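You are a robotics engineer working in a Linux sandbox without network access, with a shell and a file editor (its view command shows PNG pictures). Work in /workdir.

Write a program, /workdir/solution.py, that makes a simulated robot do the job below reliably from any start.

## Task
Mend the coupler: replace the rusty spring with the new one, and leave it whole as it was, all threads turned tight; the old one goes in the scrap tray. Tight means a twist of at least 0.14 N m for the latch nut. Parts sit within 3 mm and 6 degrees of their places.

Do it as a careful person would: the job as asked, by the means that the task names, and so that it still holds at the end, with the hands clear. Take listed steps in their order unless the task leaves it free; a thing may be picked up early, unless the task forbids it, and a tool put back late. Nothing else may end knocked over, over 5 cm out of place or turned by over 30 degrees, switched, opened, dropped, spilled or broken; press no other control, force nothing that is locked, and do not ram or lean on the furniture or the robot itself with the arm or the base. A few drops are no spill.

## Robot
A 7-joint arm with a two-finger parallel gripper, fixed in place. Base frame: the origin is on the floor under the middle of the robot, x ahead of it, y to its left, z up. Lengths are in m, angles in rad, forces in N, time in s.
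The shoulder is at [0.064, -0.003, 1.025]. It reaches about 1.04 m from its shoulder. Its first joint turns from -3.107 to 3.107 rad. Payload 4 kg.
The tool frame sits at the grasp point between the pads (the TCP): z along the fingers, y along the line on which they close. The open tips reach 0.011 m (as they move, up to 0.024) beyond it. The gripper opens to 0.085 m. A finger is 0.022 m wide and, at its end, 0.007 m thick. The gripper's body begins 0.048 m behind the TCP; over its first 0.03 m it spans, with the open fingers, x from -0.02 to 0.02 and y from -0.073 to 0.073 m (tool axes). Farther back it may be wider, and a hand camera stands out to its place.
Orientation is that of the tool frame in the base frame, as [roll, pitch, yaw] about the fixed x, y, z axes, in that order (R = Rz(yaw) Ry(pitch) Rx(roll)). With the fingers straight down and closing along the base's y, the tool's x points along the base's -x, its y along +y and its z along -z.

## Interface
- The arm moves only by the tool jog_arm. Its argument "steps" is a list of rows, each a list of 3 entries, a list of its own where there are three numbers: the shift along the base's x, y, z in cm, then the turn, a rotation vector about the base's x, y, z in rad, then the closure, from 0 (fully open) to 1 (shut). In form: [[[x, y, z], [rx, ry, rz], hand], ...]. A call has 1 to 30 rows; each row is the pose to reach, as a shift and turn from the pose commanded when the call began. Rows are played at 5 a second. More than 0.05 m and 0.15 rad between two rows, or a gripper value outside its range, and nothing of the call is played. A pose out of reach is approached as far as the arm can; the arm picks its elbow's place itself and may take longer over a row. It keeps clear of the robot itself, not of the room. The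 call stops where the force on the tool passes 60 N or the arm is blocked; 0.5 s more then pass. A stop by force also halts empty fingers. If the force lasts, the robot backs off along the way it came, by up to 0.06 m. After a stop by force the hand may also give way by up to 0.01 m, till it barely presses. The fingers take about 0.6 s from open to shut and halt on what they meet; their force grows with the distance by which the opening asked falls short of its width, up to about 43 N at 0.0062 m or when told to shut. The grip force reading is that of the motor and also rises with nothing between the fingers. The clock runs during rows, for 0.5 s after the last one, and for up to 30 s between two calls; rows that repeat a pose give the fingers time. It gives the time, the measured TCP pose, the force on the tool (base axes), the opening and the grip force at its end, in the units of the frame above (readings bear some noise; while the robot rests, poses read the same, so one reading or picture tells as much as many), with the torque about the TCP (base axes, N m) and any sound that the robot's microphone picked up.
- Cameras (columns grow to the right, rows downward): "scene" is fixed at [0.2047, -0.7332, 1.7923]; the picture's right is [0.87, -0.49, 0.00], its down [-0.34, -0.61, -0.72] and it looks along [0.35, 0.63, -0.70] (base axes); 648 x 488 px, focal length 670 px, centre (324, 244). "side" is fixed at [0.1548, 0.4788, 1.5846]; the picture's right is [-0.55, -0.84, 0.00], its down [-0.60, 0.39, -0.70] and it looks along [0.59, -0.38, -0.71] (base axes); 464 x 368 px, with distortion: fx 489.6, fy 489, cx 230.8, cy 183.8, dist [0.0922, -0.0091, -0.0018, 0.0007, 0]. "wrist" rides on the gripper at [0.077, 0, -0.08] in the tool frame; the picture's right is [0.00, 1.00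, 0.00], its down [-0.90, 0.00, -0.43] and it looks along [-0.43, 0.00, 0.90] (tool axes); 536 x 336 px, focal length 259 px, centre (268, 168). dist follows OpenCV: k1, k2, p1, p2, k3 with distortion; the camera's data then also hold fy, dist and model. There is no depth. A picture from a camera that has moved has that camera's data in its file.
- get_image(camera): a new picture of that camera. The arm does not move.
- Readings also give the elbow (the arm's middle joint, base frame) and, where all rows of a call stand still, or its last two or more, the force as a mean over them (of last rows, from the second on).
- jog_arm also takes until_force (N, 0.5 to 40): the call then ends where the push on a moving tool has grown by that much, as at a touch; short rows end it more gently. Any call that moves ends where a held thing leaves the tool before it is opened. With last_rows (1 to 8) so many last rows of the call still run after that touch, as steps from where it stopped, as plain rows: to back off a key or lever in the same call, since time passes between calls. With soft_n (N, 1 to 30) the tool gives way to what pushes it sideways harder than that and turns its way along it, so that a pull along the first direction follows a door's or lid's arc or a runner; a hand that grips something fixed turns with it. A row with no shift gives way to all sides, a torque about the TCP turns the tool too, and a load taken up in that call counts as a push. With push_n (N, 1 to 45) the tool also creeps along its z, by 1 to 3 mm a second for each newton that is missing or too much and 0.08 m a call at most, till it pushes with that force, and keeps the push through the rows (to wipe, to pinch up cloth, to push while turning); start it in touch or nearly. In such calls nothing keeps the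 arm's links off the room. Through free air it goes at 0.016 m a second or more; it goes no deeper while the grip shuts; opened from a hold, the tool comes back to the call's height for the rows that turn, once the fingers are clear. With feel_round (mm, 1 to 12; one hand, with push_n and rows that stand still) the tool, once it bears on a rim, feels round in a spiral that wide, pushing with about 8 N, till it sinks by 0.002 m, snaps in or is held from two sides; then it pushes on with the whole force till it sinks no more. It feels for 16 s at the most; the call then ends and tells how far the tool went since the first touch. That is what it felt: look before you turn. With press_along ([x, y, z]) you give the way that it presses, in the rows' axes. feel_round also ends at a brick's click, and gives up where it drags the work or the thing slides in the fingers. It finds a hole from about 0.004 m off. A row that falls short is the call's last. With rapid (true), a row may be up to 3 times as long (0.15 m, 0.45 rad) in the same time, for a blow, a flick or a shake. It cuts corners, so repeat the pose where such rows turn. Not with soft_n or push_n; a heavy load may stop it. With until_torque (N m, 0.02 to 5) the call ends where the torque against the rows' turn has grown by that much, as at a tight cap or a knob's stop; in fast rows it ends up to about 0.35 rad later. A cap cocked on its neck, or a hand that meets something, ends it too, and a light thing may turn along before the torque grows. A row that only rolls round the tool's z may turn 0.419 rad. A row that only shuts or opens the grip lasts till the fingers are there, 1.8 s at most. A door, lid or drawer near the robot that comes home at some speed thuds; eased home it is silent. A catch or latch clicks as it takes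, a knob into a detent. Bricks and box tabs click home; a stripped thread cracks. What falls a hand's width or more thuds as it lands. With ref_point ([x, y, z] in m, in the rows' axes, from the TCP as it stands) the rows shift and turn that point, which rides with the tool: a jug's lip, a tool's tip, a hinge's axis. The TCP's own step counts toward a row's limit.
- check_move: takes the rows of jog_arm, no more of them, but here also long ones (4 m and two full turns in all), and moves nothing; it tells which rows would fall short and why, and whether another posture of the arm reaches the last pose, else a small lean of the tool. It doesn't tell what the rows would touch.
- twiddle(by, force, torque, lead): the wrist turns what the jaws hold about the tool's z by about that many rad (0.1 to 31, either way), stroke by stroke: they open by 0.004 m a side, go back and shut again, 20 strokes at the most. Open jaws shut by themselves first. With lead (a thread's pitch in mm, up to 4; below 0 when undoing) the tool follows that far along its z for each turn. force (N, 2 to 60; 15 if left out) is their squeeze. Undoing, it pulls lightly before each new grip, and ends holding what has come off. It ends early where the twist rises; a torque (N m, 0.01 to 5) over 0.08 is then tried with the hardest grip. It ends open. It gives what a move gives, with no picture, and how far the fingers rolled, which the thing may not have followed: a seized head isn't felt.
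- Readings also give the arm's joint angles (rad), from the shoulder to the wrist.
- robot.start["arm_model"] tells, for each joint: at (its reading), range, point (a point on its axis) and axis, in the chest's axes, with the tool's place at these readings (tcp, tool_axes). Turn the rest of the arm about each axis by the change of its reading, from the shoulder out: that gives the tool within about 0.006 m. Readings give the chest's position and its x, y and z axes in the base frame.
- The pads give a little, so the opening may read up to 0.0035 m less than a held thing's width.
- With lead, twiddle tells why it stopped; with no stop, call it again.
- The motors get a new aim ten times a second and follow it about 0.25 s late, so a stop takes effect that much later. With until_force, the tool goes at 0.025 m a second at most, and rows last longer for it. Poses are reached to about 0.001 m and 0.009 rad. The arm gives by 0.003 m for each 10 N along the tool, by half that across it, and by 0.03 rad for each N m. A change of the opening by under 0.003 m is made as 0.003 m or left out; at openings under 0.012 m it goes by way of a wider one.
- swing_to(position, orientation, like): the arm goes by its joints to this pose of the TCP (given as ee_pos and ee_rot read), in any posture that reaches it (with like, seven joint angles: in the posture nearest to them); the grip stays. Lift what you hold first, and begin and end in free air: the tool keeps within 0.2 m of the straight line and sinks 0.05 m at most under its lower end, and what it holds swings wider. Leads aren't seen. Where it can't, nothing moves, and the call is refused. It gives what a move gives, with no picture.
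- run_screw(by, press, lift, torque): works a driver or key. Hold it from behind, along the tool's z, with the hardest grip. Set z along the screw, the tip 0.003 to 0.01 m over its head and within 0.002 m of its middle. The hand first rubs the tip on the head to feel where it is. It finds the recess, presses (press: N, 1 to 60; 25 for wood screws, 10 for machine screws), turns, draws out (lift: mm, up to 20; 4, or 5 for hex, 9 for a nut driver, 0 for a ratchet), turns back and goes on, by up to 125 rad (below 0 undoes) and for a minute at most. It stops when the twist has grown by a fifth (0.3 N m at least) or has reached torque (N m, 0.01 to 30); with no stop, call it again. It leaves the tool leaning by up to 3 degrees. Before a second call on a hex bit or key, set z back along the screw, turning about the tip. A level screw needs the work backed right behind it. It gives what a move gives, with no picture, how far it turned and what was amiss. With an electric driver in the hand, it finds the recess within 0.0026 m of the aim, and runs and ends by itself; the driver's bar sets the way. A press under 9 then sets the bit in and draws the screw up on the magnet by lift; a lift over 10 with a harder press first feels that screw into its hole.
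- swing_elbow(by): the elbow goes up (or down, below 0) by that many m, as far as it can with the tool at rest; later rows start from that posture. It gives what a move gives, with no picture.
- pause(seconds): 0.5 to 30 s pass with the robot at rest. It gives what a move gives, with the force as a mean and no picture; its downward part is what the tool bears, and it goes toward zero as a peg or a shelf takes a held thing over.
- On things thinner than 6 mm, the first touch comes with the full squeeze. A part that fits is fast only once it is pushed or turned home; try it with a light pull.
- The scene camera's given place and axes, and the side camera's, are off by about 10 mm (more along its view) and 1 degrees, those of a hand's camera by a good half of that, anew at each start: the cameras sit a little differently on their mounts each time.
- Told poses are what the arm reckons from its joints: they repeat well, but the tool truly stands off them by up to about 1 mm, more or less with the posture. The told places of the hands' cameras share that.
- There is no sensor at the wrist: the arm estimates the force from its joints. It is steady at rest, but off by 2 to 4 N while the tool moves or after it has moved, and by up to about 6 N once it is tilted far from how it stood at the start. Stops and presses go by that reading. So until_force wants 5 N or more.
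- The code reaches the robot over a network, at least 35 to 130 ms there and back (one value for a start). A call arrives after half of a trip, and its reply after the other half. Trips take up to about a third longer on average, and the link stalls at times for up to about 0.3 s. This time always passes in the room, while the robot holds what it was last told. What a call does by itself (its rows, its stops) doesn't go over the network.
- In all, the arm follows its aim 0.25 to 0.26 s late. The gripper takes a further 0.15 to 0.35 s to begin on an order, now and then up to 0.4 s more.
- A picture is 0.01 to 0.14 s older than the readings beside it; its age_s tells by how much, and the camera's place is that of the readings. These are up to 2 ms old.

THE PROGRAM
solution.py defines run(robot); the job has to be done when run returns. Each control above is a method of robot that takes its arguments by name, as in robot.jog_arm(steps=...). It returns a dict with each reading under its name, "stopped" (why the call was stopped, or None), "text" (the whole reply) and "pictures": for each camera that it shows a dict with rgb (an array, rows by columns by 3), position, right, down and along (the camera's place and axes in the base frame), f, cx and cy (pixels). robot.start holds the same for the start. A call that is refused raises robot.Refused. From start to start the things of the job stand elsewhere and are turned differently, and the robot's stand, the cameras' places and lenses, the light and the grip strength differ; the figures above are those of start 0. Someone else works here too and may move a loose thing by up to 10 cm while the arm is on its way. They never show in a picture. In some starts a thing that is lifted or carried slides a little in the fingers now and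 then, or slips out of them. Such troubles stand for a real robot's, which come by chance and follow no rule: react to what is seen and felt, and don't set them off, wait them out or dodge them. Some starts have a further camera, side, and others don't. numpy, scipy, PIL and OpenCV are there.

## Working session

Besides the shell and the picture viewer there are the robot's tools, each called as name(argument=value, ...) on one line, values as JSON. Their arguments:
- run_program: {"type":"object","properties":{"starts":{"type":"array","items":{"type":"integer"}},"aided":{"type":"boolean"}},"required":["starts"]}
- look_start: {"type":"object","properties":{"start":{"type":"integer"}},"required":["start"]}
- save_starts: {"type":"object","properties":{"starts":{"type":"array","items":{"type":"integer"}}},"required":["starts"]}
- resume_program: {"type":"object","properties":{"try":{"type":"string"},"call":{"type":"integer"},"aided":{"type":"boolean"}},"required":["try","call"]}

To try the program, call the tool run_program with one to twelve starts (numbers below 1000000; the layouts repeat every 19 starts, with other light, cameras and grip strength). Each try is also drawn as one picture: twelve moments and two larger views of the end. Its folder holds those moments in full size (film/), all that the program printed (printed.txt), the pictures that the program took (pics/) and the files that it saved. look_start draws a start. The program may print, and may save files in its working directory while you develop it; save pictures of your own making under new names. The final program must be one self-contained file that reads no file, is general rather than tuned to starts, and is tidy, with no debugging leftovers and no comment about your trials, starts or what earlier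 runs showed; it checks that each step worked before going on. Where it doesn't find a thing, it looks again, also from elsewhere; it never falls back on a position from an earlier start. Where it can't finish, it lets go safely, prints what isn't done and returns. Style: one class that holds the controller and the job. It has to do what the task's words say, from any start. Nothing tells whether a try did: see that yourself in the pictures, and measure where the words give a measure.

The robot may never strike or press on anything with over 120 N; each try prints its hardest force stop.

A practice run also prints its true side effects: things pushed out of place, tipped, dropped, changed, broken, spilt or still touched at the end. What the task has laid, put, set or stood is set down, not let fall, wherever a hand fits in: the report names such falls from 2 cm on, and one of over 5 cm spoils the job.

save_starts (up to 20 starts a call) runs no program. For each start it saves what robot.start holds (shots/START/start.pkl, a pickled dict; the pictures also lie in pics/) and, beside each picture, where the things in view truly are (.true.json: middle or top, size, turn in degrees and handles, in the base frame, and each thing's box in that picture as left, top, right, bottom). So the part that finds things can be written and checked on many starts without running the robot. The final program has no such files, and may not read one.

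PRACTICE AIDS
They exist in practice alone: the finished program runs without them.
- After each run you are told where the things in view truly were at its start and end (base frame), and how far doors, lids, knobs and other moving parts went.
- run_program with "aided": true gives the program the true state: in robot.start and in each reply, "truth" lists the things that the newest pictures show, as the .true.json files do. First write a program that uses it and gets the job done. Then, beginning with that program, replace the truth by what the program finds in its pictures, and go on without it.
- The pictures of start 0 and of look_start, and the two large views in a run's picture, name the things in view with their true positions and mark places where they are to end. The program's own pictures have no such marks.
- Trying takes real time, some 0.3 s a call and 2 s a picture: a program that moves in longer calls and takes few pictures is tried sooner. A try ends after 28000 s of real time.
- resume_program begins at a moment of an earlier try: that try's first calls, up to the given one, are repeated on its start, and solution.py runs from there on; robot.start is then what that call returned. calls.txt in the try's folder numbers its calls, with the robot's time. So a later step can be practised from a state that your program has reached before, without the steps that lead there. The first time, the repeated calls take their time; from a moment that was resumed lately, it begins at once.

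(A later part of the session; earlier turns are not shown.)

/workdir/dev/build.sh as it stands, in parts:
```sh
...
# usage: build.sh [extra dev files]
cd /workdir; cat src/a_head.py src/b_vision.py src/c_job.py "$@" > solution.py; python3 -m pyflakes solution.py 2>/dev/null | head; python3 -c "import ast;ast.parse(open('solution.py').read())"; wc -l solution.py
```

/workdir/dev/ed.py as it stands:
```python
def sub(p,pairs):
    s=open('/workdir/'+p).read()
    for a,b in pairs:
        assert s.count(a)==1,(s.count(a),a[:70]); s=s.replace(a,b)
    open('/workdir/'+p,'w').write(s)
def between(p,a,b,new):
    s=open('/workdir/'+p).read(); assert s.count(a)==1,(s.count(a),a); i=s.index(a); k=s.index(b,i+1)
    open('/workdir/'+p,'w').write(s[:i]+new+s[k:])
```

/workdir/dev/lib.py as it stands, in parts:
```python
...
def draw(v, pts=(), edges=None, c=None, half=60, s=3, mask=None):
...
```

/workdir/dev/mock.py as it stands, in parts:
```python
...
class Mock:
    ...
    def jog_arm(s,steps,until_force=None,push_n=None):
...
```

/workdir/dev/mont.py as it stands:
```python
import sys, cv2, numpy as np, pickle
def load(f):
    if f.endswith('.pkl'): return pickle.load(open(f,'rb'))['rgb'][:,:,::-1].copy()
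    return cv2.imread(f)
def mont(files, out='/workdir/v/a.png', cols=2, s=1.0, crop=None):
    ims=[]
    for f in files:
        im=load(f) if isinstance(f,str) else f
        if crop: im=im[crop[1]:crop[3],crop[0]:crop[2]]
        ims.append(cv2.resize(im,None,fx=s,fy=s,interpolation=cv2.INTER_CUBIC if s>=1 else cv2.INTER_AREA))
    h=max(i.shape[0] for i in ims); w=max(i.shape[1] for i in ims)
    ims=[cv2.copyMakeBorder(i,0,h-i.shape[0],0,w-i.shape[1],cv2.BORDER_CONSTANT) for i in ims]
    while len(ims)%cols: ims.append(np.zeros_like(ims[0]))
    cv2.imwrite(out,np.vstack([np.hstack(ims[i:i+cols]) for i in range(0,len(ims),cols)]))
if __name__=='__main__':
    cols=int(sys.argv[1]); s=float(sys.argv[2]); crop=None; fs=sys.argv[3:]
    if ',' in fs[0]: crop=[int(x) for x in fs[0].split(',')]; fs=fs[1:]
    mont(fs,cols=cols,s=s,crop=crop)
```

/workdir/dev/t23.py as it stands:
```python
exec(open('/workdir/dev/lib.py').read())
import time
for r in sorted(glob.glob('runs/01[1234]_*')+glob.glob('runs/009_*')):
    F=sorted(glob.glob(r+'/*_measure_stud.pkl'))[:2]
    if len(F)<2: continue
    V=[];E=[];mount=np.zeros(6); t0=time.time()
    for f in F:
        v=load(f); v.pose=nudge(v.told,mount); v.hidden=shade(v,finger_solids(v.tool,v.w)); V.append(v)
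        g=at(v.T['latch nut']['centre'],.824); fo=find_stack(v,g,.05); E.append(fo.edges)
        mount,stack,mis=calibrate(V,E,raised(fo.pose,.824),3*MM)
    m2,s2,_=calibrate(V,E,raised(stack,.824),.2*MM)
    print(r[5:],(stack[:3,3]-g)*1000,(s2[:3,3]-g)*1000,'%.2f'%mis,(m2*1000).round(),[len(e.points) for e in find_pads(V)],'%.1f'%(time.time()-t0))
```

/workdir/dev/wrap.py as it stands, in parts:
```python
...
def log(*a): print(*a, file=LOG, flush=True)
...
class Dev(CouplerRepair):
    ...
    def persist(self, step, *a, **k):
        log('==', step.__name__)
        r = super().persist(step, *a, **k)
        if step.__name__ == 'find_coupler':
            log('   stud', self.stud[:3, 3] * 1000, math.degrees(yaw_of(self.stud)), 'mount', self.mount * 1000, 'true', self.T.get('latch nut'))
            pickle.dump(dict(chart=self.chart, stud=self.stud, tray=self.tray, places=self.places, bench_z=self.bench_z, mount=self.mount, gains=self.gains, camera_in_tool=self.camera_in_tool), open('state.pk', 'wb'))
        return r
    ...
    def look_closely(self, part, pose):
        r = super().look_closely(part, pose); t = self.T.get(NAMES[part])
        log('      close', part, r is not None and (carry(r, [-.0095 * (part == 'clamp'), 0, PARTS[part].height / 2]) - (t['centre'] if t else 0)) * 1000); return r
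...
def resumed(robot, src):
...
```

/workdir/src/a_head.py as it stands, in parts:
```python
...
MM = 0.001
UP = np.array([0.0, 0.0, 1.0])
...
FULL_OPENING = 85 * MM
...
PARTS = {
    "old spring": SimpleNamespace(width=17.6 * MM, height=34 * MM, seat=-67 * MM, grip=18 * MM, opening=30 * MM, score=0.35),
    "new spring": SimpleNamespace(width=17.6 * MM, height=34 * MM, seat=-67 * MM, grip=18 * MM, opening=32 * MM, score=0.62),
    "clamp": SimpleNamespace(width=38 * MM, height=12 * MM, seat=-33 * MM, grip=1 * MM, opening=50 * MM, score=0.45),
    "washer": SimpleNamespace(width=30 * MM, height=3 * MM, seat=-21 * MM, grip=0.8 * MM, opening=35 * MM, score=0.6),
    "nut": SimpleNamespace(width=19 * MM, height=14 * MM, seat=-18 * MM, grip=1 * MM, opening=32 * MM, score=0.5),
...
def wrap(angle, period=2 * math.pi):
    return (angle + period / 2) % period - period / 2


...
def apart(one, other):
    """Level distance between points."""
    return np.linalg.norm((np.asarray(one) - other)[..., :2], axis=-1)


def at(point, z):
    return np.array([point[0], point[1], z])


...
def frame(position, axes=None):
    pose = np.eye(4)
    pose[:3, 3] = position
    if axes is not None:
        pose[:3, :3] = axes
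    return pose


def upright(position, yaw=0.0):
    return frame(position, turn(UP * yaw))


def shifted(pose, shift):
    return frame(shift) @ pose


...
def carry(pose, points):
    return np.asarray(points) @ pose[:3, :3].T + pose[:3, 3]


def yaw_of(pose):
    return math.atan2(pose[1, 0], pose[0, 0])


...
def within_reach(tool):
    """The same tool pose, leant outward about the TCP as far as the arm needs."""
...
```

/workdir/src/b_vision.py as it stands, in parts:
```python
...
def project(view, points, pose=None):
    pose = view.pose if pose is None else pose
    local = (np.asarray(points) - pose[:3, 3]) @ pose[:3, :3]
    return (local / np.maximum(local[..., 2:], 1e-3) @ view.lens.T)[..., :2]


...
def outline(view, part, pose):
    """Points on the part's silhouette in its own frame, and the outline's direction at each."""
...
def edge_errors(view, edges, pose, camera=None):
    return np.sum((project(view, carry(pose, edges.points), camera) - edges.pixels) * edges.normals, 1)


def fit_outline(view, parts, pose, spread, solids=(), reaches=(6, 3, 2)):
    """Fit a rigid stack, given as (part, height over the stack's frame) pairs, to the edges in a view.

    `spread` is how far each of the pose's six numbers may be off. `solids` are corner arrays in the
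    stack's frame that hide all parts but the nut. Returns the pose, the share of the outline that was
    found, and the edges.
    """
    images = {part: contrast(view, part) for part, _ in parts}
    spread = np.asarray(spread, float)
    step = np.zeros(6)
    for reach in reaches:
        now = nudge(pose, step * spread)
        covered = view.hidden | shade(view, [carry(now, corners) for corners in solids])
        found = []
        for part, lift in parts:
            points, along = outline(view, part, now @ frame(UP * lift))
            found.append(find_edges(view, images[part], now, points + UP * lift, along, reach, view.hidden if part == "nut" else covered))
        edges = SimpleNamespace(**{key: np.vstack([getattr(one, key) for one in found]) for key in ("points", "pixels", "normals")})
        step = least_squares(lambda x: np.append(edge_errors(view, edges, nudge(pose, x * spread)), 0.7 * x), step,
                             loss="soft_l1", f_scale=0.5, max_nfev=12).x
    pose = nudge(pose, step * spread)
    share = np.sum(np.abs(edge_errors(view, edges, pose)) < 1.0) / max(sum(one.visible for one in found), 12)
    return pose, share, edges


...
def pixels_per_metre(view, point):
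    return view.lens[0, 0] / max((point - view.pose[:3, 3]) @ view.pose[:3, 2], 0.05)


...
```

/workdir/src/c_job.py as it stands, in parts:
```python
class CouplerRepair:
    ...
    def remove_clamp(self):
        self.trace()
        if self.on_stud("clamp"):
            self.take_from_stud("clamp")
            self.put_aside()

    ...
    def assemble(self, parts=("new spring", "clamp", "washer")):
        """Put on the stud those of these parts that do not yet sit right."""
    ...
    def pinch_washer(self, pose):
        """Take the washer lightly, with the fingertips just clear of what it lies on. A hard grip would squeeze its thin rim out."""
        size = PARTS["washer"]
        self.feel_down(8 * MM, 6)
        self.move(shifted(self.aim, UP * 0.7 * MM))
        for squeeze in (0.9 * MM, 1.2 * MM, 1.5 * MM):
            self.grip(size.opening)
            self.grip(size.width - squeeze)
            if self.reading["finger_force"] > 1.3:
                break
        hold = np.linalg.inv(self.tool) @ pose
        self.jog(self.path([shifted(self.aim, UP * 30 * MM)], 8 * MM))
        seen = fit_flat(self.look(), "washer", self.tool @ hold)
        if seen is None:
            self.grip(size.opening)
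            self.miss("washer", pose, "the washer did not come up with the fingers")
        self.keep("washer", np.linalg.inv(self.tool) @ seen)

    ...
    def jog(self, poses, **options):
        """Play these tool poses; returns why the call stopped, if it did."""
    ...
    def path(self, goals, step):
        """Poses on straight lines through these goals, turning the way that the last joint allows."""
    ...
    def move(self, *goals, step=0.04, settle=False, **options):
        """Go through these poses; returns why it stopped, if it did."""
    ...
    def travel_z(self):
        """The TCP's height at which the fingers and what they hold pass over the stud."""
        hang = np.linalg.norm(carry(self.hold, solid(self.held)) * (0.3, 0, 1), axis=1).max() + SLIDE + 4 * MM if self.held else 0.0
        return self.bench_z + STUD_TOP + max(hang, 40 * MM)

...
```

```bash
cd /workdir; cat > dev/lg.sh <<'E'
#!/bin/bash
# usage: lg.sh run [from_s] [to_s]   compact log
awk -v a=${2:-0} -v b=${3:-99999} '{ if ($1+0>0 && $1 ~ /^[0-9.]+$/) t=$1+0; if (t>=a && t<=b) print }' /workdir/runs/$1/log.txt | sed 's/ q [-0-9. ]*/ /; s/stopped in row [0-9]*: the force on the tool changed by/TOUCH/; s/  */ /g; s/\[ /[/g' | cut -c1-${W:-165}
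E
chmod +x dev/lg.sh; dev/lg.sh $(ls runs | tail -1) | head -90
```

```text
 250.7 __init__<resumed [502.2 362. 896.5] az 118 lean 0 F [-0.4, -1.4, 1.3] w 30.7/0.0N 
== off
 252.8 grip<take_from_stud [502. 362.1 896.2] az 118 lean 0 F [-0.3, -1.8, 0.6] w 34.8/0.0N 
 254.9 pick<take_from_stud [467.1 513.9 896.2] az 140 lean 0 F [-0.7, -0.8, 1.9] w 34.8/0.0N 
 257.6 pick<take_from_stud [466. 514.9 861. ] az 141 lean 0 F [0.1, 0.4, 1.2] w 34.8/0.0N 
 259.4 feel_down<pinch_washer [466.1 515.3 858.4] az 141 lean 0 F [0.8, -0.2, 1.1] w 35.1/0.6N TOUCH
 260.1 pinch_washer<pick [466.3 515.2 859.2] az 141 lean 0 F [0.8, -0.4, 1.1] w 34.8/0.1N 
 261.3 grip<pinch_washer [465.9 515.3 860.3] az 141 lean 0 F [-0.1, -1.3, 3.1] w 29.9/6.9N 
 263.3 pinch_washer<pick [466. 514.9 890.1] az 141 lean 0 F [0.1, -1.4, -0.1] w 29.9/0.1N 
 pic 000_pinch_washer
 264.4 grip<pinch_washer [466.1 515. 889.7] az 141 lean 0 F [0.4, -1.2, 0.0] w 34.8/0.2N 
!! the washer did not come up with the fingers
 265.5 grip<let_go [466.1 515. 889.7] az 141 lean 0 F [0.4, -1.2, 0.0] w 46.8/0.1N 
 266.3 rise<let_go [466.1 515.2 896.5] az 141 lean 0 F [-0.1, -1.1, 0.2] w 46.8/0.0N 
 267.3 trace<off [466.5 514. 896.5] az 141 lean 0 F [-0.3, -1.1, 0.7] w 46.8/0.2N 
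 268.4 grip<trace [466.5 514. 896.6] az 141 lean 0 F [-0.3, -1.1, 0.7] w 60.1/0.1N 
 pic 001_trace
 settle washer [-0. 0. -20.9] yaw 0.0
 269.9 grip<take_from_stud [466.5 514.1 896.6] az 141 lean 0 F [-0.3, -1.1, 0.6] w 34.8/0.1N 
 270.7 pick<take_from_stud [466.3 514.5 894.7] az 141 lean 0 F [-0.6, -0.7, 0.5] w 34.8/0.0N 
 272.7 pick<take_from_stud [466. 514.4 860.2] az 141 lean 0 F [0.2, -0.9, 0.6] w 34.8/0.0N 
 274.5 feel_down<pinch_washer [466.2 515. 858.3] az 141 lean 0 F [-0.7, -1.4, 1.3] w 35.1/0.0N TOUCH
 275.2 pinch_washer<pick [466.2 515. 858.7] az 141 lean 0 F [-0.6, -1.3, 0.9] w 35.1/0.5N 
 276.4 grip<pinch_washer [466.3 514.8 860.3] az 141 lean 0 F [-1.0, -1.2, 2.2] w 29.9/1.8N 
 277.8 pinch_washer<pick [466.5 514.6 889.4] az 141 lean 0 F [-0.8, -1.6, 1.2] w 29.1/0.0N 
 pic 002_pinch_washer
 279.1 grip<pinch_washer [466.5 514.6 889.2] az 141 lean 0 F [-0.8, -1.5, 1.3] w 35.1/0.0N 
!! the washer did not come up with the fingers
 280.2 grip<let_go [466.5 514.6 889.2] az 141 lean 0 F [-0.8, -1.6, 1.3] w 47.3/0.0N 
 281.0 rise<let_go [466.4 514.5 896.6] az 141 lean 0 F [0.1, -1.1, 0.8] w 47.3/0.0N 
 282.2 trace<off [466.4 514.5 896.5] az 141 lean 0 F [0.1, -1.1, 0.9] w 47.3/0.0N 
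 283.2 grip<trace [466.5 514.5 896.5] az 141 lean 0 F [0.3, -1.1, 1.0] w 60.1/0.0N 
 pic 003_trace
 settle washer [-0. 0. -20.8] yaw -0.0
 284.6 grip<take_from_stud [466.5 514.4 896.5] az 141 lean 0 F [0.3, -1.1, 1.0] w 35.1/0.1N 
 285.4 pick<take_from_stud [466.4 514.1 895.5] az 141 lean 0 F [0.2, -0.9, 0.9] w 35.1/0.1N 
 287.4 pick<take_from_stud [466.4 514.3 860. ] az 141 lean 0 F [-0.1, -1.3, 1.4] w 35.1/0.1N 
 289.2 feel_down<pinch_washer [466.6 514.7 858.3] az 141 lean 0 F [0.5, -1.5, 2.4] w 35.1/0.9N TOUCH
 289.9 pinch_washer<pick [466.6 514.7 858.3] az 141 lean 0 F [0.6, -1.3, 1.7] w 35.1/0.9N 
 291.8 grip<pinch_washer [467.3 515.8 858.9] az 140 lean 0 F [2.2, 0.9, 0.5] w 32.0/17.0N 
 292.7 pinch_washer<pick [465.4 514. 875.7] az 140 lean 0 F [-0.1, -0.5, -0.4] w 28.9/0.1N stopped in row 3: the held thing left the tool; th
 pic 004_pinch_washer
 294.7 lift_off<take_from_stud [465.3 514.1 896. ] az 140 lean 0 F [0.8, -1.5, 0.9] w 28.9/0.0N IN [-0.3 0.4 58. ] 1
 297.6 set_down<put_aside [279.7 593.2 803.4] az 141 lean 0 F [-0.2, -0.5, 1.2] w 28.9/0.1N IN [-194.6 56.6 -33.3] 1
 299.6 set_down<put_aside [279.7 592.8 776.6] az 141 lean 0 F [1.0, -1.6, 1.3] w 28.9/0.0N IN [-194.5 56.9 -60.1] 1
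 301.7 feel_down<set_down [279.6 593.8 764.1] az 141 lean 0 F [-0.1, -1.7, 1.1] w 28.9/0.1N TOUCH IN [-195.3 56.2 -72.6] 1
 302.7 grip<release [279.6 593.8 764.1] az 141 lean 0 F [0.0, -1.2, 0.1] w 40.8/0.0N 
 304.1 rise<release [279.6 593.7 896.9] az 141 lean 0 F [0.4, -0.4, 0.3] w 40.8/0.0N 
== <lambda>
 305.0 seek<locate [289.3 585.6 896.7] az 140 lean 0 F [0.0, -1.8, 1.2] w 40.8/0.1N 
 pic 005_seek
 sight washer 0.32 [238.1 -106.9 -111.5] up1 0.30 [250.9 41.2 -111.5] up1 0.24 [49.1 16.3 -65.5] up1 true (array([-0. , 0.5, -18.9]), 1)
 306.6 grip<seek [289.7 585.5 896.5] az 140 lean 0 F [-0.4, -1.1, 1.8] w 85.3/0.0N 
 308.9 seek<locate [435.5 540.3 898.6] az 140 lean 0 F [0.4, -1.3, 0.3] w 85.3/0.1N 
 pic 006_seek
 sight washer 0.22 [3.5 -22.1 -65.5] up1 0.20 [-83.4 -14.5 -56.5] up1 0.17 [-40.3 -7. -19.5] up1 true (array([-0. , 0.5, -18.9]), 1)
 310.4 seek<locate [520.8 469.8 896.6] az 141 lean 0 F [-0.8, -0.4, 1.4] w 85.3/0.0N 
 pic 007_seek
 sight washer 0.54 [-54.5 3.9 -56.5] up1 0.51 [-62.5 6.2 -56.5] up1 0.23 [-42.5 7.8 -19.5] up1 true (array([-0. , 0.5, -18.9]), 1)
 311.9 seek<locate [605.4 399.6 897.2] az 141 lean 0 F [0.2, -1.2, -0.3] w 85.3/0.0N 
 pic 008_seek
 sight washer 0.30 [-95.4 -40.2 -104.5] up1 0.21 [-97.1 40.4 -104.5] up1 0.12 [-77.2 16.9 -56.5] up1 true (array([-0. , 0.5, -18.9]), 1)
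 314.5 seek<locate [447.9 413.6 897. ] az 141 lean 0 F [0.0, -1.6, 1.1] w 85.3/0.1N 
 pic 009_seek
 sight washer 0.44 [-45.7 2. -19.5] up1 0.34 [6.8 13.7 -65.5] up1 0.34 [8.3 27.5 -19.5] up1 true (array([-0. , 0.5, -18.9]), 1)
 316.2 seek<locate [324.1 515.1 897.3] az 141 lean 0 F [0.8, -2.4, -0.4] w 85.3/0.0N 
 pic 010_seek
 sight washer 0.34 [-89.4 42. -104.5] up1 0.33 [-34.7 3.8 -19.5] up1 0.30 [133.3 42.6 -104.5] up1 true (array([-0. , 0.5, -18.9]), 1)
 317.8 seek<locate [334.9 622.7 896.6] az 141 lean 0 F [-0.7, -1.7, 0.7] w 85.3/0.1N 
 pic 011_seek
 sight washer 0.36 [137.7 -15. -65.5] up1 0.30 [252.3 44.5 -111.5] up1 0.25 [108.4 -288.1 -115.5] up1 true (array([-0. , 0.5, -18.9]), 1)
 320.1 seek<locate [437.8 654.3 897.8] az 141 lean 11 F [0.1, -1.3, 0.7] w 85.3/0.0N 
 pic 012_seek
 sight washer 0.34 [131.8 -41.6 -104.5] up1 0.33 [-90.8 -40.8 -104.5] up1 0.30 [-43.2 -22.1 -56.5] up1 true (array([-0. , 0.5, -18.9]), 1)
 322.1 seek<locate [561.9 551.7 896.1] az 141 lean 9 F [-1.3, -1.7, 0.2] w 85.3/0.0N 
 pic 013_seek
 sight washer 0.50 [-63.7 5.3 -56.5] up1 0.33 [-44.9 -3. -19.5] up1 0.22 [-47.4 -17.8 -56.5] up1 true (array([-0. , 0.5, -18.9]), 1)
 324.0 rise<overview [561.6 553.1 1089.1] az 141 lean 22 F [-0.2, -1.5, 1.5] w 85.3/0.0N 
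 327.3 overview<seek [403.7 435.9 1090. ] az 52 lean 25 F [-0.1, -1.2, 1.9] w 85.3/0.0N 
 pic 014_overview
 sight washer 0.37 [127.6 47.7 -104.5] up1 0.35 [128.9 47.8 -104.5] up1 0.34 [366.2 27.7 -111.5] up1 true (array([-0. , 0.5, -18.9]), 1)
 329.2 overview<seek [538.6 330.7 1089.6] az 35 lean 25 F [-0.1, -1.2, 1.3] w 85.3/0.1N 
 pic 015_overview
 sight washer 0.40 [239.5 47.3 -111.5] up1 0.36 [220. -83.3 -115.5] up1 0.33 [232.9 -86.6 -115.5] up1 true (array([-0. , 0.5, -18.9]), 1)
 332.7 overview<seek [276.6 547.3 1090. ] az 68 lean 25 F [0.5, -0.7, 1.0] w 85.3/0.1N 
 pic 016_overview
 sight washer 0.41 [24.1 12.9 -19.5] up1 0.32 [340.1 -105. -111.5] up1 0.30 [253.1 41.2 -111.5] up1 true (array([-0. , 0.5, -18.9]), 1)
 336.2 seek<locate [521.7 463.2 897.1] az 141 lean 0 F [-1.1, -0.6, -0.3] w 85.3/0.0N 
 pic 017_seek
 sight washer 0.60 [-53.2 3.9 -56.5] up1 0.52 [-60.9 -4.2 -56.5] up1 0.18 [18.4 -18.4 -65.5] up1 true (array([-0. , 0.5, -18.9]), 1)
```

```bash
cd /workdir; r=runs/022_start3; python3 dev/mont.py 3 3 188,110,348,300 $r/000*.pkl $r/002*.pkl $r/004*.pkl; python3 - <<'E'
import pickle,glob
for f in sorted(glob.glob('/workdir/runs/022_start3/00[024]*.pkl')):
    p=pickle.load(open(f,'rb')); print([ (t['centre'],t['tilt']) for t in p['truth'] if 'washer' in t['name']], p['ee_pos'])
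E
```

```text
[([0.467, 0.514, 0.838], 1)] [0.466  0.5149 0.8901]
[([0.466, 0.513, 0.837], 0)] [0.4665 0.5146 0.8894]
[([0.466, 0.514, 0.838], 1)] [0.4654 0.514  0.8757]
```

View /workdir/v/a.png

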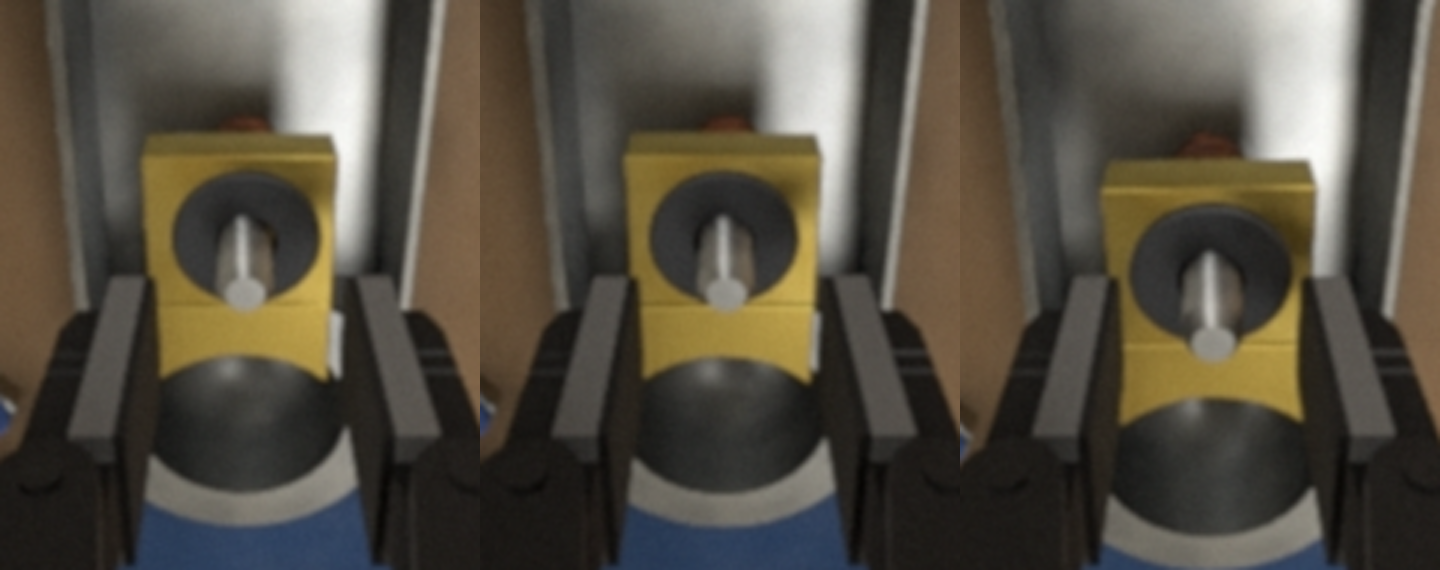

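```bash
cd /workdir; python3 - <<'E'
exec(open('/workdir/dev/ed.py').read())
sub('src/c_job.py',[("self.move(shifted(self.aim, UP * 0.7 * MM))","self.move(shifted(self.aim, UP * 0.9 * MM), settle=True)"),
("""        self.jog(self.path([shifted(self.aim, UP * 30 * MM)], 8 * MM))
""","""        self.move(shifted(self.aim, UP * 30 * MM), step=8 * MM)
""")])
E
cat > dev/x4.py <<'E'
@guarded
def run(robot):
    j = resumed(robot, '013_start3'); W = 'washer'; j.places.pop('nut'); j.places['nut'] = upright(at(j.tool[:3, 3], j.bench_z))
    j.remove_clamp(); j.doubtful[W] = j.places['clamp'][:3, 3]
    j.persist(j.gather, 2); j.persist(lambda: j.assemble(('clamp', W)), 2)
E
dev/build.sh dev/wrap.py dev/x4.py
```

```text
1735 solution.py
```

resume_program(try="013_start3", call=30, aided=true)

```text
start 3: the program ran to its end; ended at 365 s after 84 calls; force stops 0; side effects: none; picture: runs/023_start3/film.png
truly, at the start (base frame, m): ball coupler middle [0.451, 0.527, 0.798], turned 140.0 degrees; new spring middle [0.598, 0.324, 0.761], turned 140.0 degrees; ball clamp middle [0.474, 0.508, 0.83], turned 140.0 degrees; latch washer middle [0.466, 0.514, 0.837], turned 140.0 degrees; latch nut middle [0.466, 0.514, 0.846], turned 140.0 degrees; rusty spring middle [0.466, 0.514, 0.807], turned 140.0 degrees; scrap top [0.258, 0.724, 0.744], turned 134.0 degrees; coupler leaflet middle [0.306, 0.353, 0.873], turned 134.0 degrees
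truly, at the end (base frame, m): ball coupler middle [0.451, 0.527, 0.798], turned 140.0 degrees; new spring middle [0.598, 0.324, 0.761], turned 140.0 degrees; ball clamp middle [0.473, 0.508, 0.83], turned 140.0 degrees; latch washer middle [0.467, 0.514, 0.837], turned 121.0 degrees; latch nut middle [0.503, 0.362, 0.747], turned 88.0 degrees; rusty spring middle [0.466, 0.514, 0.807], turned 140.0 degrees; scrap top [0.258, 0.724, 0.744], turned 134.0 degrees; coupler leaflet middle [0.306, 0.353, 0.873], turned 134.0 degrees; latch parts tray middle [0.642, 0.345, 0.746], turned 140.0 degrees; scrap tray middle [0.258, 0.724, 0.754], turned 134.0 degrees; leg eye middle [0.566, 0.821, 0.752], turned 130.0 degrees; blue bullet plug middle [0.712, 0.24, 0.746], turned -45.0 degrees; blue bullet plug middle [0.735, 0.217, 0.746], turned -45.0 degrees; blue test lead middle [0.633, 0.139, 0.742]; brown bullet plug middle [0.158, 0.793, 0.746], turned -45.0 degrees; yellow bullet plug middle [0.751, 0.201, 0.746], turned -45.0 degrees
```

```bash
cd /workdir; W=135 dev/lg.sh $(ls runs | tail -1) 275 | sed 's/az [-0-9]* lean [0-9]* //' | grep -v "moved\|pic 0[0-9]*_seek" | head -100
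```

```text
 276.2 seek<locate [165.7 605.6 896.4] F [-0.6, -1.0, 0.3] w 49.7/0.0N 
 sight washer 1.10 [310.7 119.4 -103.2] up1 0.37 [225.6 -114.4 -111.5] up1 0.30 [320.5 123. -103.2] up1 true (array([309.5, 119.9, -103
 settle washer [310.7 119.4 -104.7] yaw -50.6
 277.3 seek<locate [165.4 606.5 897. ] F [-0.3, -1.2, 0.2] w 49.7/0.0N 
 sight washer 1.10 [310.4 119.7 -103.2] up1 0.38 [225.5 -114.4 -111.5] up1 0.29 [320.3 122.5 -103.2] up1 true (array([309.5, 119.9, -10
 settle washer [310.4 119.7 -104.7] yaw -50.6
 plan az 0 tilt 0.00 side 0 room 27.9
 278.9 grip<take [165.4 606.4 897. ] F [-0.3, -1.3, 0.3] w 44.7/0.0N 
 280.3 take<gather [149.9 618.8 792.4] F [-0.1, -1.5, 1.2] w 44.7/0.0N 
 pic 002_look_closely
 close washer [-0.6 0. 0.7]
 plan az 0 tilt 0.00 side 0 room 28.2
 281.9 pick<take [150.2 618. 793.2] F [0.2, -2.1, 0.7] w 34.8/0.0N 
 283.3 pick<take [150.4 618.4 777. ] F [0.2, -2.1, 1.0] w 34.8/0.1N 
 284.9 feel_down<pinch_washer [150.7 618.3 775.6] F [0.4, -1.5, 1.3] w 34.8/0.1N TOUCH
 285.9 pinch_washer<pick [150.6 618.3 776.4] F [0.3, -1.6, 0.9] w 34.8/0.0N 
 287.1 grip<pinch_washer [150.6 618.4 776.5] F [0.3, -1.6, 1.1] w 29.6/1.7N 
 288.4 pinch_washer<pick [151.2 617.7 806.1] F [0.9, -2.2, 0.5] w 29.6/2.2N 
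 pic 003_pinch_washer
 291.7 set_down<put_aside [278.1 591. 803.6] F [0.1, -1.3, 1.5] w 29.6/1.7N IN [-0.7 0.5 22.6] 0
 293.4 set_down<put_aside [277.8 590.2 778.1] F [0.0, 0.1, 0.8] w 29.6/2.0N IN [-0.3 -0.1 23.1] 0
 295.5 feel_down<set_down [277.4 590.4 764.4] F [-0.1, -2.1, 2.4] w 29.6/1.6N TOUCH IN [-0.8 0. 23.4] 0
 296.7 grip<release [277.4 590.4 764.3] F [0.0, -1.7, 1.4] w 41.1/0.1N 
 298.1 rise<release [277.4 589.9 897.1] F [0.0, -0.7, -0.5] w 41.1/0.1N 
 299.0 seek<locate [293.5 577.3 896.6] F [-0.2, -1.5, 0.6] w 41.1/0.1N 
 sight washer 0.92 [194.4 60.6 -115.5] up1 0.29 [252.2 41.4 -111.5] up1 0.29 [238.5 -105.9 -111.5] up1 true (array([193.5, 61. , -115.9
 settle washer [194.4 60.6 -117. ] yaw -50.6
== <lambda>
 300.8 seek_clamp<seek_clamp [166.3 605.3 896.7] F [0.2, -1.1, 0.5] w 41.1/0.0N 
 clamp err [0.6 1.1 -0.1] tilt 0/0 yaw 118/118
 settle clamp [309.7 119.4 -117. ] yaw -22.6
 plan az -23 tilt 0.00 side 0 room 20.0
 302.1 grip<take [166.3 605.3 896.8] F [0.3, -1.1, 0.4] w 59.3/0.1N 
 304.3 take<fetch [150.5 618.8 790.3] F [0.0, -1.0, 1.0] w 59.3/0.1N 
 pic 006_look_closely
 close clamp False
 306.5 seek_clamp<seek_clamp [167.2 606.3 896.8] F [-0.1, -1.0, 1.2] w 59.3/0.0N 
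 clamp err [0.9 1.1 -0.1] tilt 0/0 yaw 118/118
 settle clamp [309.5 119.2 -117. ] yaw -22.3
 plan az -22 tilt 0.00 side 0 room 19.8
 308.9 take<fetch [151.1 618.5 790.1] F [0.0, -1.2, 0.5] w 59.3/0.0N 
 pic 008_look_closely
 close clamp False
 311.1 seek_clamp<seek_clamp [166.8 605.9 896. ] F [0.5, -1.6, 1.2] w 59.3/0.0N 
 clamp err [0.3 1.4 -0.1] tilt 0/0 yaw 118/118
 settle clamp [310.1 119.3 -117. ] yaw -22.6
 plan az -23 tilt 0.00 side 0 room 19.9
 313.5 take<fetch [151.1 618.5 789.8] F [-0.3, -1.8, 1.3] w 59.3/0.1N 
 pic 010_look_closely
 close clamp False
 315.8 seek_clamp<seek_clamp [166.4 605.9 896.5] F [-0.1, -1.5, 0.2] w 59.3/0.1N 
 clamp err [0.5 1.3 -0.1] tilt 0/0 yaw 118/118
 settle clamp [309.9 119.3 -117. ] yaw -22.6
 plan az -23 tilt 0.00 side 0 room 19.8
 318.1 take<fetch [150.4 618.8 789.4] F [0.4, -1.0, 0.2] w 59.3/0.0N 
 pic 012_look_closely
 close clamp [0.1 0.1 -0.1]
 plan az -22 tilt 0.00 side 0 room 21.1
 319.2 pick<take [150.8 617.8 790.6] F [-0.3, -0.8, 0.7] w 49.1/0.1N 
 321.0 pick<take [151.1 617.9 763.8] F [-0.1, -0.7, 2.1] w 49.1/0.1N 
 322.8 grip<take_hold [151. 617.9 764.2] F [-0.1, -1.3, 1.8] w 38.0/29.0N 
 326.6 put_on_stud<put_on_stud [466.7 513.8 897.6] F [0.4, -1.3, -0.3] w 38.0/28.8N IN [-9.2 0.2 18.7] 0
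 327.3 put_on_stud<put_on_stud [466. 515. 894.] F [0.2, -1.4, -1.2] w 38.0/29.5N IN [-9.3 -0.3 18. ] 0
 330.9 feel_down<put_on_stud [465.8 514.1 864.3] F [-0.6, -2.0, -0.7] w 38.0/29.3N IN [-9.4 -0.2 18.3] 0
 332.9 feel_down<put_on_stud [466. 514.5 848.2] F [0.0, -0.6, 1.4] w 38.0/29.7N TOUCH IN [-9.5 -0.6 18.2] 0
 333.9 grip<release [466. 514.5 848.2] F [0.1, -0.3, 1.2] w 49.7/0.0N 
 334.9 rise<release [465.7 515.1 897.1] F [-1.3, -0.9, 1.1] w 49.7/0.1N 
 335.8 trace<assemble [465.9 515. 896.6] F [-1.2, -1.0, 0.9] w 49.7/0.1N 
 337.0 grip<trace [466.1 513.7 896.7] F [-1.2, -1.4, 0.7] w 60.8/0.0N 
 pic 013_trace
 settle clamp [-0. 0. -32.1] yaw 0.2
 339.1 seek<locate [293.2 578.2 897.2] F [-0.6, -1.4, 0.6] w 60.8/0.2N 
 sight washer 0.95 [195.2 60.4 -115.5] up1 0.91 [195. 60.4 -115.5] up1 0.29 [135.5 17.9 -65.5] up1 true (array([193.5, 61. , -115.9]), 
 settle washer [195.2 60.4 -117. ] yaw -50.6
 plan az 0 tilt 0.00 side 0 room 15.3
 340.7 grip<take [293.4 578.1 896.9] F [-0.6, -1.5, 0.6] w 44.7/0.1N 
 342.1 take<fetch [276.8 591.3 780.2] F [-0.2, -1.3, 0.3] w 44.7/0.1N 
 pic 015_look_closely
 close washer [-0.1 0.1 0.4]
 plan az 0 tilt 0.00 side 0 room 13.7
 344.0 pick<take [278. 590.8 780.6] F [-0.2, -0.8, 0.0] w 34.8/0.2N 
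 345.4 pick<take [278.3 589.8 763.9] F [-0.7, -1.0, 1.7] w 34.8/0.0N 
 346.9 feel_down<pinch_washer [278.4 590.1 763.5] F [-0.5, -1.6, 2.0] w 34.8/0.1N TOUCH
 347.9 pinch_washer<pick [278.3 590.2 764.8] F [-0.8, -0.8, 1.7] w 34.8/0.1N 
 348.9 grip<pinch_washer [278.3 590.2 765.3] F [-1.0, -0.8, 2.5] w 28.9/0.4N 
 350.0 grip<pinch_washer [278.5 590. 764.1] F [-1.1, -0.7, 1.3] w 34.8/0.1N 
 351.2 grip<pinch_washer [278.5 590.2 764.4] F [-1.1, -0.7, 1.6] w 29.6/1.5N 
 352.6 pinch_washer<pick [277.8 589.5 794.8] F [-1.1, -1.1, 0.2] w 29.6/1.4N 
 pic 016_pinch_washer
 355.6 put_on_stud<put_on_stud [466.2 513.7 895.9] F [-0.9, -1.4, -0.1] w 29.6/1.5N IN [0.3 0.1 22.9] 0
 356.5 put_on_stud<put_on_stud [465.9 515. 894. ] F [-1.1, -0.8, 0.3] w 29.6/1.2N IN [-0.1 0.1 23. ] 0
 360.1 feel_down<put_on_stud [466. 514.4 865.2] F [0.3, -1.1, 1.2] w 28.9/0.1N IN [-1.6 -0.4 27.2] 0
 361.5 feel_down<put_on_stud [465.8 514.8 859.9] F [0.2, -2.4, 1.3] w 29.6/1.4N TOUCH IN [-1.4 0.2 22.9] 0
 362.5 grip<release [465.8 514.7 859.7] F [0.3, -1.9, 0.5] w 41.6/0.1N 
 363.2 rise<release [465.4 514.7 896.6] F [-0.4, -1.3, 1.0] w 41.1/0.0N 
 364.2 trace<assemble [466.9 514.1 897.1] F [0.3, -1.4, 1.2] w 41.6/0.0N 
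 365.4 grip<trace [466.8 514.1 897. ] F [0.4, -1.4, 1.2] w 60.3/0.0N 
 pic 017_trace
 settle washer [-0. 0. -20.9] yaw -0.0
```

```bash
cd /workdir; cat > dev/t29.py <<'E'
exec(open('/workdir/dev/lib.py').read())
ims=[]
for f in sorted(glob.glob('runs/0[12]*/*look_closely.pkl')):
    v=load(f); t=v.T.get('ball clamp')
    if not t or t['tilt'] or t['centre'][2]>.75 or apart(t['centre'],v.tool[:3,3])>.02 or 'mount' not in v.raw: continue
    g=upright(at(t['centre'],v.raw['bench_z']),math.radians(t['yaw']))@frame([.0095,0,0])
    p,s,e=fit_outline(v,[('clamp',0)],g,[3*MM,3*MM,.01*MM,.001,.001,.1])
    print(f[5:32],'%.2f'%s,len(e.points),(p[:3,3]-g[:3,3])*1000,'%.1f'%math.degrees(wrap(yaw_of(p)-yaw_of(g))))
    if '023' in f or s<.75: ims.append(draw(v,project(v,carry(p,outline(v,'clamp',p)[0])),e,half=90,s=2.5,mask=v.hidden))
mont(ims[:6],cols=3)
E
python3 dev/t29.py
```

```text
013_start3/010_look_closely 0.83 41 [-0.75 -0.67  0.  ] 0.4
013_start3/012_look_closely 0.88 41 [-0.97 -0.37  0.  ] 0.1
013_start38/010_look_closel 0.93 41 [0.38 0.92 0.  ] -0.4
013_start38/012_look_closel 0.93 41 [0.42 1.   0.  ] -0.6
015_start3/004_look_closely 1.00 18 [ 0.79 -0.31  0.  ] -0.2
015_start3/007_look_closely 1.00 20 [ 0.47 -0.67  0.  ] -0.3
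021_start3/013_look_closely 0.81 36 [0.29 0.85 0.  ] 0.1
023_start3/002_look_closely 1.00 25 [0.85 0.36 0.  ] 0.6
023_start3/006_look_closely 0.66 41 [ 0.26 -0.1   0.  ] 0.5
023_start3/008_look_closely 0.68 41 [ 0.26 -0.11  0.  ] 0.7
023_start3/010_look_closely 0.51 41 [ 0.54 -0.13  0.  ] 0.3
023_start3/012_look_closely 0.83 41 [-0.02  0.04  0.  ] 0.6
```

View /workdir/v/a.png

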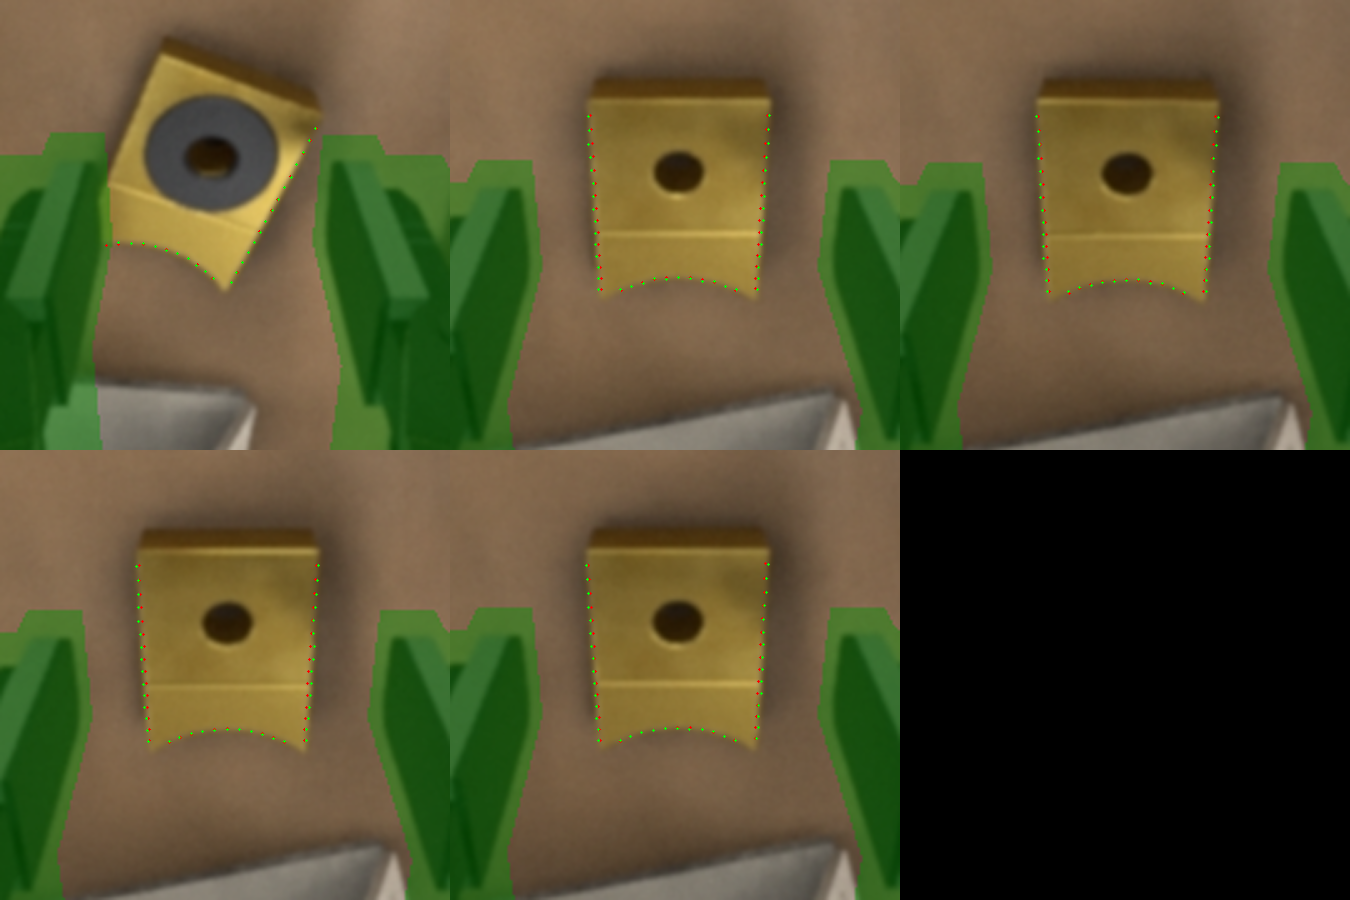

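```bash
cd /workdir; cat > dev/t30.py <<'E'
exec(open('/workdir/dev/lib.py').read())
N={'clamp':'ball clamp','washer':'latch washer','nut':'latch nut'}
for f in sorted(glob.glob('runs/0[12]*/*_trace.pkl')):
    v=load(f); stud=v.raw.get('stud')
    if stud is None: continue
    out=[]
    for part in N:
        t=v.T.get(N[part]); on=bool(t) and apart(t['centre'],stud[:3,3])<.012 and t['centre'][2]>.82
        seat=shifted(stud,UP*PARTS[part].seat)
        gs=[shifted(seat, UP * lift * MM) for lift in ((0, 5, 10) if part == "nut" else (0,))]
        sp=[2*MM,2*MM,3*MM if part=='nut' else .5*MM,.02,.02,.1]
        if part=='nut': sp[:2]=.3*MM,.3*MM
        p,s,e=max((fit_outline(v,[(part,0)],g,sp) for g in gs),key=lambda x:x[1])
        err=np.abs(edge_errors(v,e,p)); out.append('%s %s %.2f/%.2f'%(part,'ON ' if on else 'off',s,s*np.sum(err<1.6)/max(np.sum(err<1),1)))
    print(f[5:24],*out,sep=' | ')
E
python3 dev/t30.py
```

```text
013_start3/013_trac | clamp ON  0.93/1.00 | washer ON  1.00/1.00 | nut off 0.00/0.00
013_start3/017_trac | clamp ON  0.98/1.00 | washer ON  0.75/0.78 | nut ON  1.00/1.00
013_start3/018_trac | clamp ON  0.98/1.00 | washer ON  0.78/0.86 | nut ON  0.92/0.92
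013_start38/013_tra | clamp ON  1.00/1.00 | washer ON  1.00/1.00 | nut off 0.00/0.00
013_start38/017_tra | clamp ON  1.00/1.00 | washer ON  0.69/0.81 | nut ON  1.00/1.00
013_start38/018_tra | clamp ON  1.00/1.00 | washer ON  0.78/0.86 | nut ON  1.00/1.00
013_start44/009_tra | clamp off 0.00/0.00 | washer off 0.14/0.17 | nut off 0.00/0.00
013_start44/010_tra | clamp off 0.00/0.00 | washer off 0.17/0.19 | nut off 0.00/0.00
013_start44/011_tra | clamp off 0.00/0.00 | washer off 0.14/0.14 | nut off 0.00/0.00
013_start44/012_tra | clamp off 0.00/0.00 | washer off 0.11/0.14 | nut off 0.00/0.00
013_start44/013_tra | clamp off 0.00/0.00 | washer off 0.08/0.14 | nut off 0.00/0.00
013_start44/014_tra | clamp off 0.00/0.00 | washer off 0.11/0.14 | nut off 0.00/0.00
013_start44/015_tra | clamp off 0.00/0.00 | washer off 0.11/0.14 | nut off 0.00/0.00
013_start44/016_tra | clamp off 0.00/0.00 | washer off 0.11/0.17 | nut off 0.00/0.00
015_start3/002_trac | clamp ON  0.93/1.00 | washer ON  0.97/1.00 | nut off 0.00/0.00
016_start3/001_trac | clamp ON  0.81/0.85 | washer off 0.22/0.22 | nut off 0.00/0.00
022_start3/001_trac | clamp ON  0.98/1.00 | washer ON  0.97/1.00 | nut off 0.00/0.00
022_start3/003_trac | clamp ON  0.93/1.00 | washer ON  1.00/1.00 | nut off 0.00/0.00
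023_start3/013_trac | clamp ON  0.96/1.00 | washer off 0.14/0.17 | nut off 0.00/0.00
023_start3/017_trac | clamp ON  1.00/1.00 | washer ON  1.00/1.00 | nut off 0.00/0.00
```

```bash
cd /workdir; python3 - <<'E'
exec(open('/workdir/dev/ed.py').read())
sub('src/b_vision.py',[("""    share = np.sum(np.abs(edge_errors(view, edges, pose)) < 1.0) / max(sum(one.visible for one in found), 12)
    return pose, share, edges
""","""    close = np.abs(edge_errors(view, edges, pose)) < max(1.0, 0.8 * MM * pixels_per_metre(view, pose[:3, 3]))
    return pose, close.sum() / max(sum(one.visible for one in found), 12), edges
""")])
import json,glob
L={}
for k in range(19):
    for f in glob.glob('shots/%d/**/*.true.json'%k,recursive=True):
        d=json.load(open(f)); d=d if isinstance(d,list) else d.get('things',d)
        for t in d:
            if t['name']=='ball coupler': L[k]=(t['centre'][:2],t['yaw'])
print(L)
open('dev/layouts.py','w').write('LAYOUTS = %r\n'%{k:v[0] for k,v in L.items()})
E
cat > dev/inj.py <<'E'
# Scripted drops, for practising the recoveries: layout -> [(part, n-th carry, x mm, y mm in the stud's frame)]
class Inj(Dev):
    count = None
    def travel(self, goal, direct=False, settle=False):
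        if self.count is None and self.stud is not None and 'ball coupler' in self.T:
            self.count = {}; self.layout = min(LAYOUTS, key=lambda k: apart(LAYOUTS[k] + [0], self.T['ball coupler']['centre'])); log('   layout', self.layout)
        if self.held and self.count is not None:
            n = self.count[self.held] = self.count.get(self.held, 0) + 1
            for part, k, x, y in INJECT.get(self.layout, []):
                if (part, k) == (self.held, n):
                    log('!! INJECT', part, x, y)
                    spot = carry(self.stud, [x * MM, y * MM, 0])
                    super().travel(within_reach(frame(at(spot, self.travel_z()), self.aim[:3, :3])))
                    self.robot.jog_arm(steps=[[[0, 0, 0], [0, 0, 0], 1 - (self.reading['gripper_width'] + 0.008) / FULL_OPENING]])
                    self.opening = 0.0; self.jog([self.aim])
        return super().travel(goal, direct, settle)
def run(robot):
    try: Inj(robot).run()
    except Exception: log(traceback.format_exc()); raise
E
echo "INJECT = {9: [('clamp', 1, 40, 110)]}" > dev/plan.py
dev/build.sh dev/wrap.py dev/layouts.py dev/plan.py dev/inj.py; python3 dev/t23.py 2>&1 | tail -22 | cut -c1-150
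```

```text
{0: ([0.675, 0.103], -103.0), 1: ([0.463, -0.444], 40.0), 2: ([0.644, 0.268], 82.0), 3: ([0.451, 0.527], 140.0), 4: ([0.644, -0.254], 102.0), 5: ([0.59, 0.41], 140.0), 6: ([0.63, -0.086], 73.0), 7: ([0.511, -0.481], 43.0), 8: ([0.708, -0.048], 95.0), 9: ([0.47, 0.496], 112.0), 10: ([0.389, -0.513], 47.0), 11: ([0.659, -0.038], 74.0), 12: ([0.421, -0.533], 29.0), 13: ([0.638, 0.255], 91.0), 14: ([0.667, 0.051], 67.0), 15: ([0.417, -0.57], 48.0), 16: ([0.677, 0.045], 71.0), 17: ([0.648, 0.151], 78.0), 18: ([0.675, 0.273], 106.0)}
1751 solution.py
009_start38 [ 0.64 -1.47  0.75] [ 0.69 -1.18  0.27] 0.30 [-5.  1. -4. -1.  1. -9.] [34, 34] 5.5
009_start39 [-1.26 -0.49  1.55] [-1.49 -0.72  1.03] 0.32 [ -5.  -1.  -7. -21.   3.  -2.] [34, 34] 5.3
009_start42 [-0.76  2.12  1.21] [-0.67  1.82  0.64] 0.37 [ -3.   6.  -2.   1.  -0. -12.] [34, 34] 4.8
009_start44 [-0.51  1.79  1.38] [-0.65  1.35  0.64] 0.44 [  3.   5. -13.  -8. -12.  -4.] [34, 34] 4.6
011_start38 [-0.58 -1.09  0.63] [-0.53 -0.82  0.19] 0.31 [ -5.   1.  -4.  -2.   4. -10.] [34, 34] 4.6
011_start44 [0.35 0.51 1.49] [0.21 0.08 0.78] 0.39 [  3.   5. -13.  -7. -12.  -3.] [34, 34] 4.9
011_start58 [ 0.35  1.86 -0.07] [ 0.38  1.88 -0.01] 0.48 [ 7.  6. 11. -7. -2. -3.] [33, 34] 5.2
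011_start59 [-1.22  1.26  0.71] [-1.24  0.97  0.23] 0.31 [  1.   4.  -4.  -2. -16.  -6.] [34, 34] 5.0
011_start60 [-0.11  0.46  0.97] [0.09 0.29 0.57] 0.33 [ 1. -2.  5.  1. -4.  1.] [34, 34] 5.1
011_start62 [ 0.18 -0.09  0.92] [ 0.43 -0.27  0.42] 0.33 [ -4.  -1.  -3.  -3. -10.   3.] [34, 34] 5.1
011_start65 [-0.31  0.7   0.75] [-0.3   0.35  0.24] 0.30 [  4.  -8. -10.  -4.  -1.  -2.] [34, 34] 5.6
011_start68 [-0.45  1.41  1.12] [-0.51  1.16  0.7 ] 0.37 [  0.   4.   8.  -6.   7. -12.] [33, 33] 5.4
012_start0 [ 0.18 -0.57  0.85] [ 0.26 -0.28  0.35] 0.33 [ 3.  2. -4.  8. -4.  1.] [34, 34] 5.7
012_start59 [-1.2   1.32  0.93] [-1.22  1.02  0.42] 0.31 [  1.   4.  -4.  -3. -15.  -7.] [34, 34] 5.6
012_start60 [0.05 0.7  1.21] [0.25 0.53 0.82] 0.34 [-0. -2.  5.  0.  2. -2.] [34, 34] 5.0
012_start65 [-0.51  0.86  0.56] [-0.51  0.56  0.11] 0.33 [  5.  -7. -10.  -0.  -7.   1.] [34, 34] 5.2
013_start2 [-0.21  0.28  0.35] [-0.21  0.28  0.  ] 0.40 [ 1. -2. 18.  5. -4. -2.] [24, 24] 5.5
013_start3 [0.07 0.56 0.43] [0.24 0.43 0.07] 0.50 [-3.  2. -4.  5.  7. -2.] [34, 34] 5.0
013_start38 [-0.46 -1.07  0.69] [-0.41 -0.78  0.23] 0.31 [-4.  1. -4. -2. -1. -8.] [34, 34] 4.8
013_start44 [0.53 0.43 1.1 ] [0.39 0.02 0.39] 0.40 [  2.   5. -13.  -7.  -6.  -7.] [34, 34] 4.8
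```

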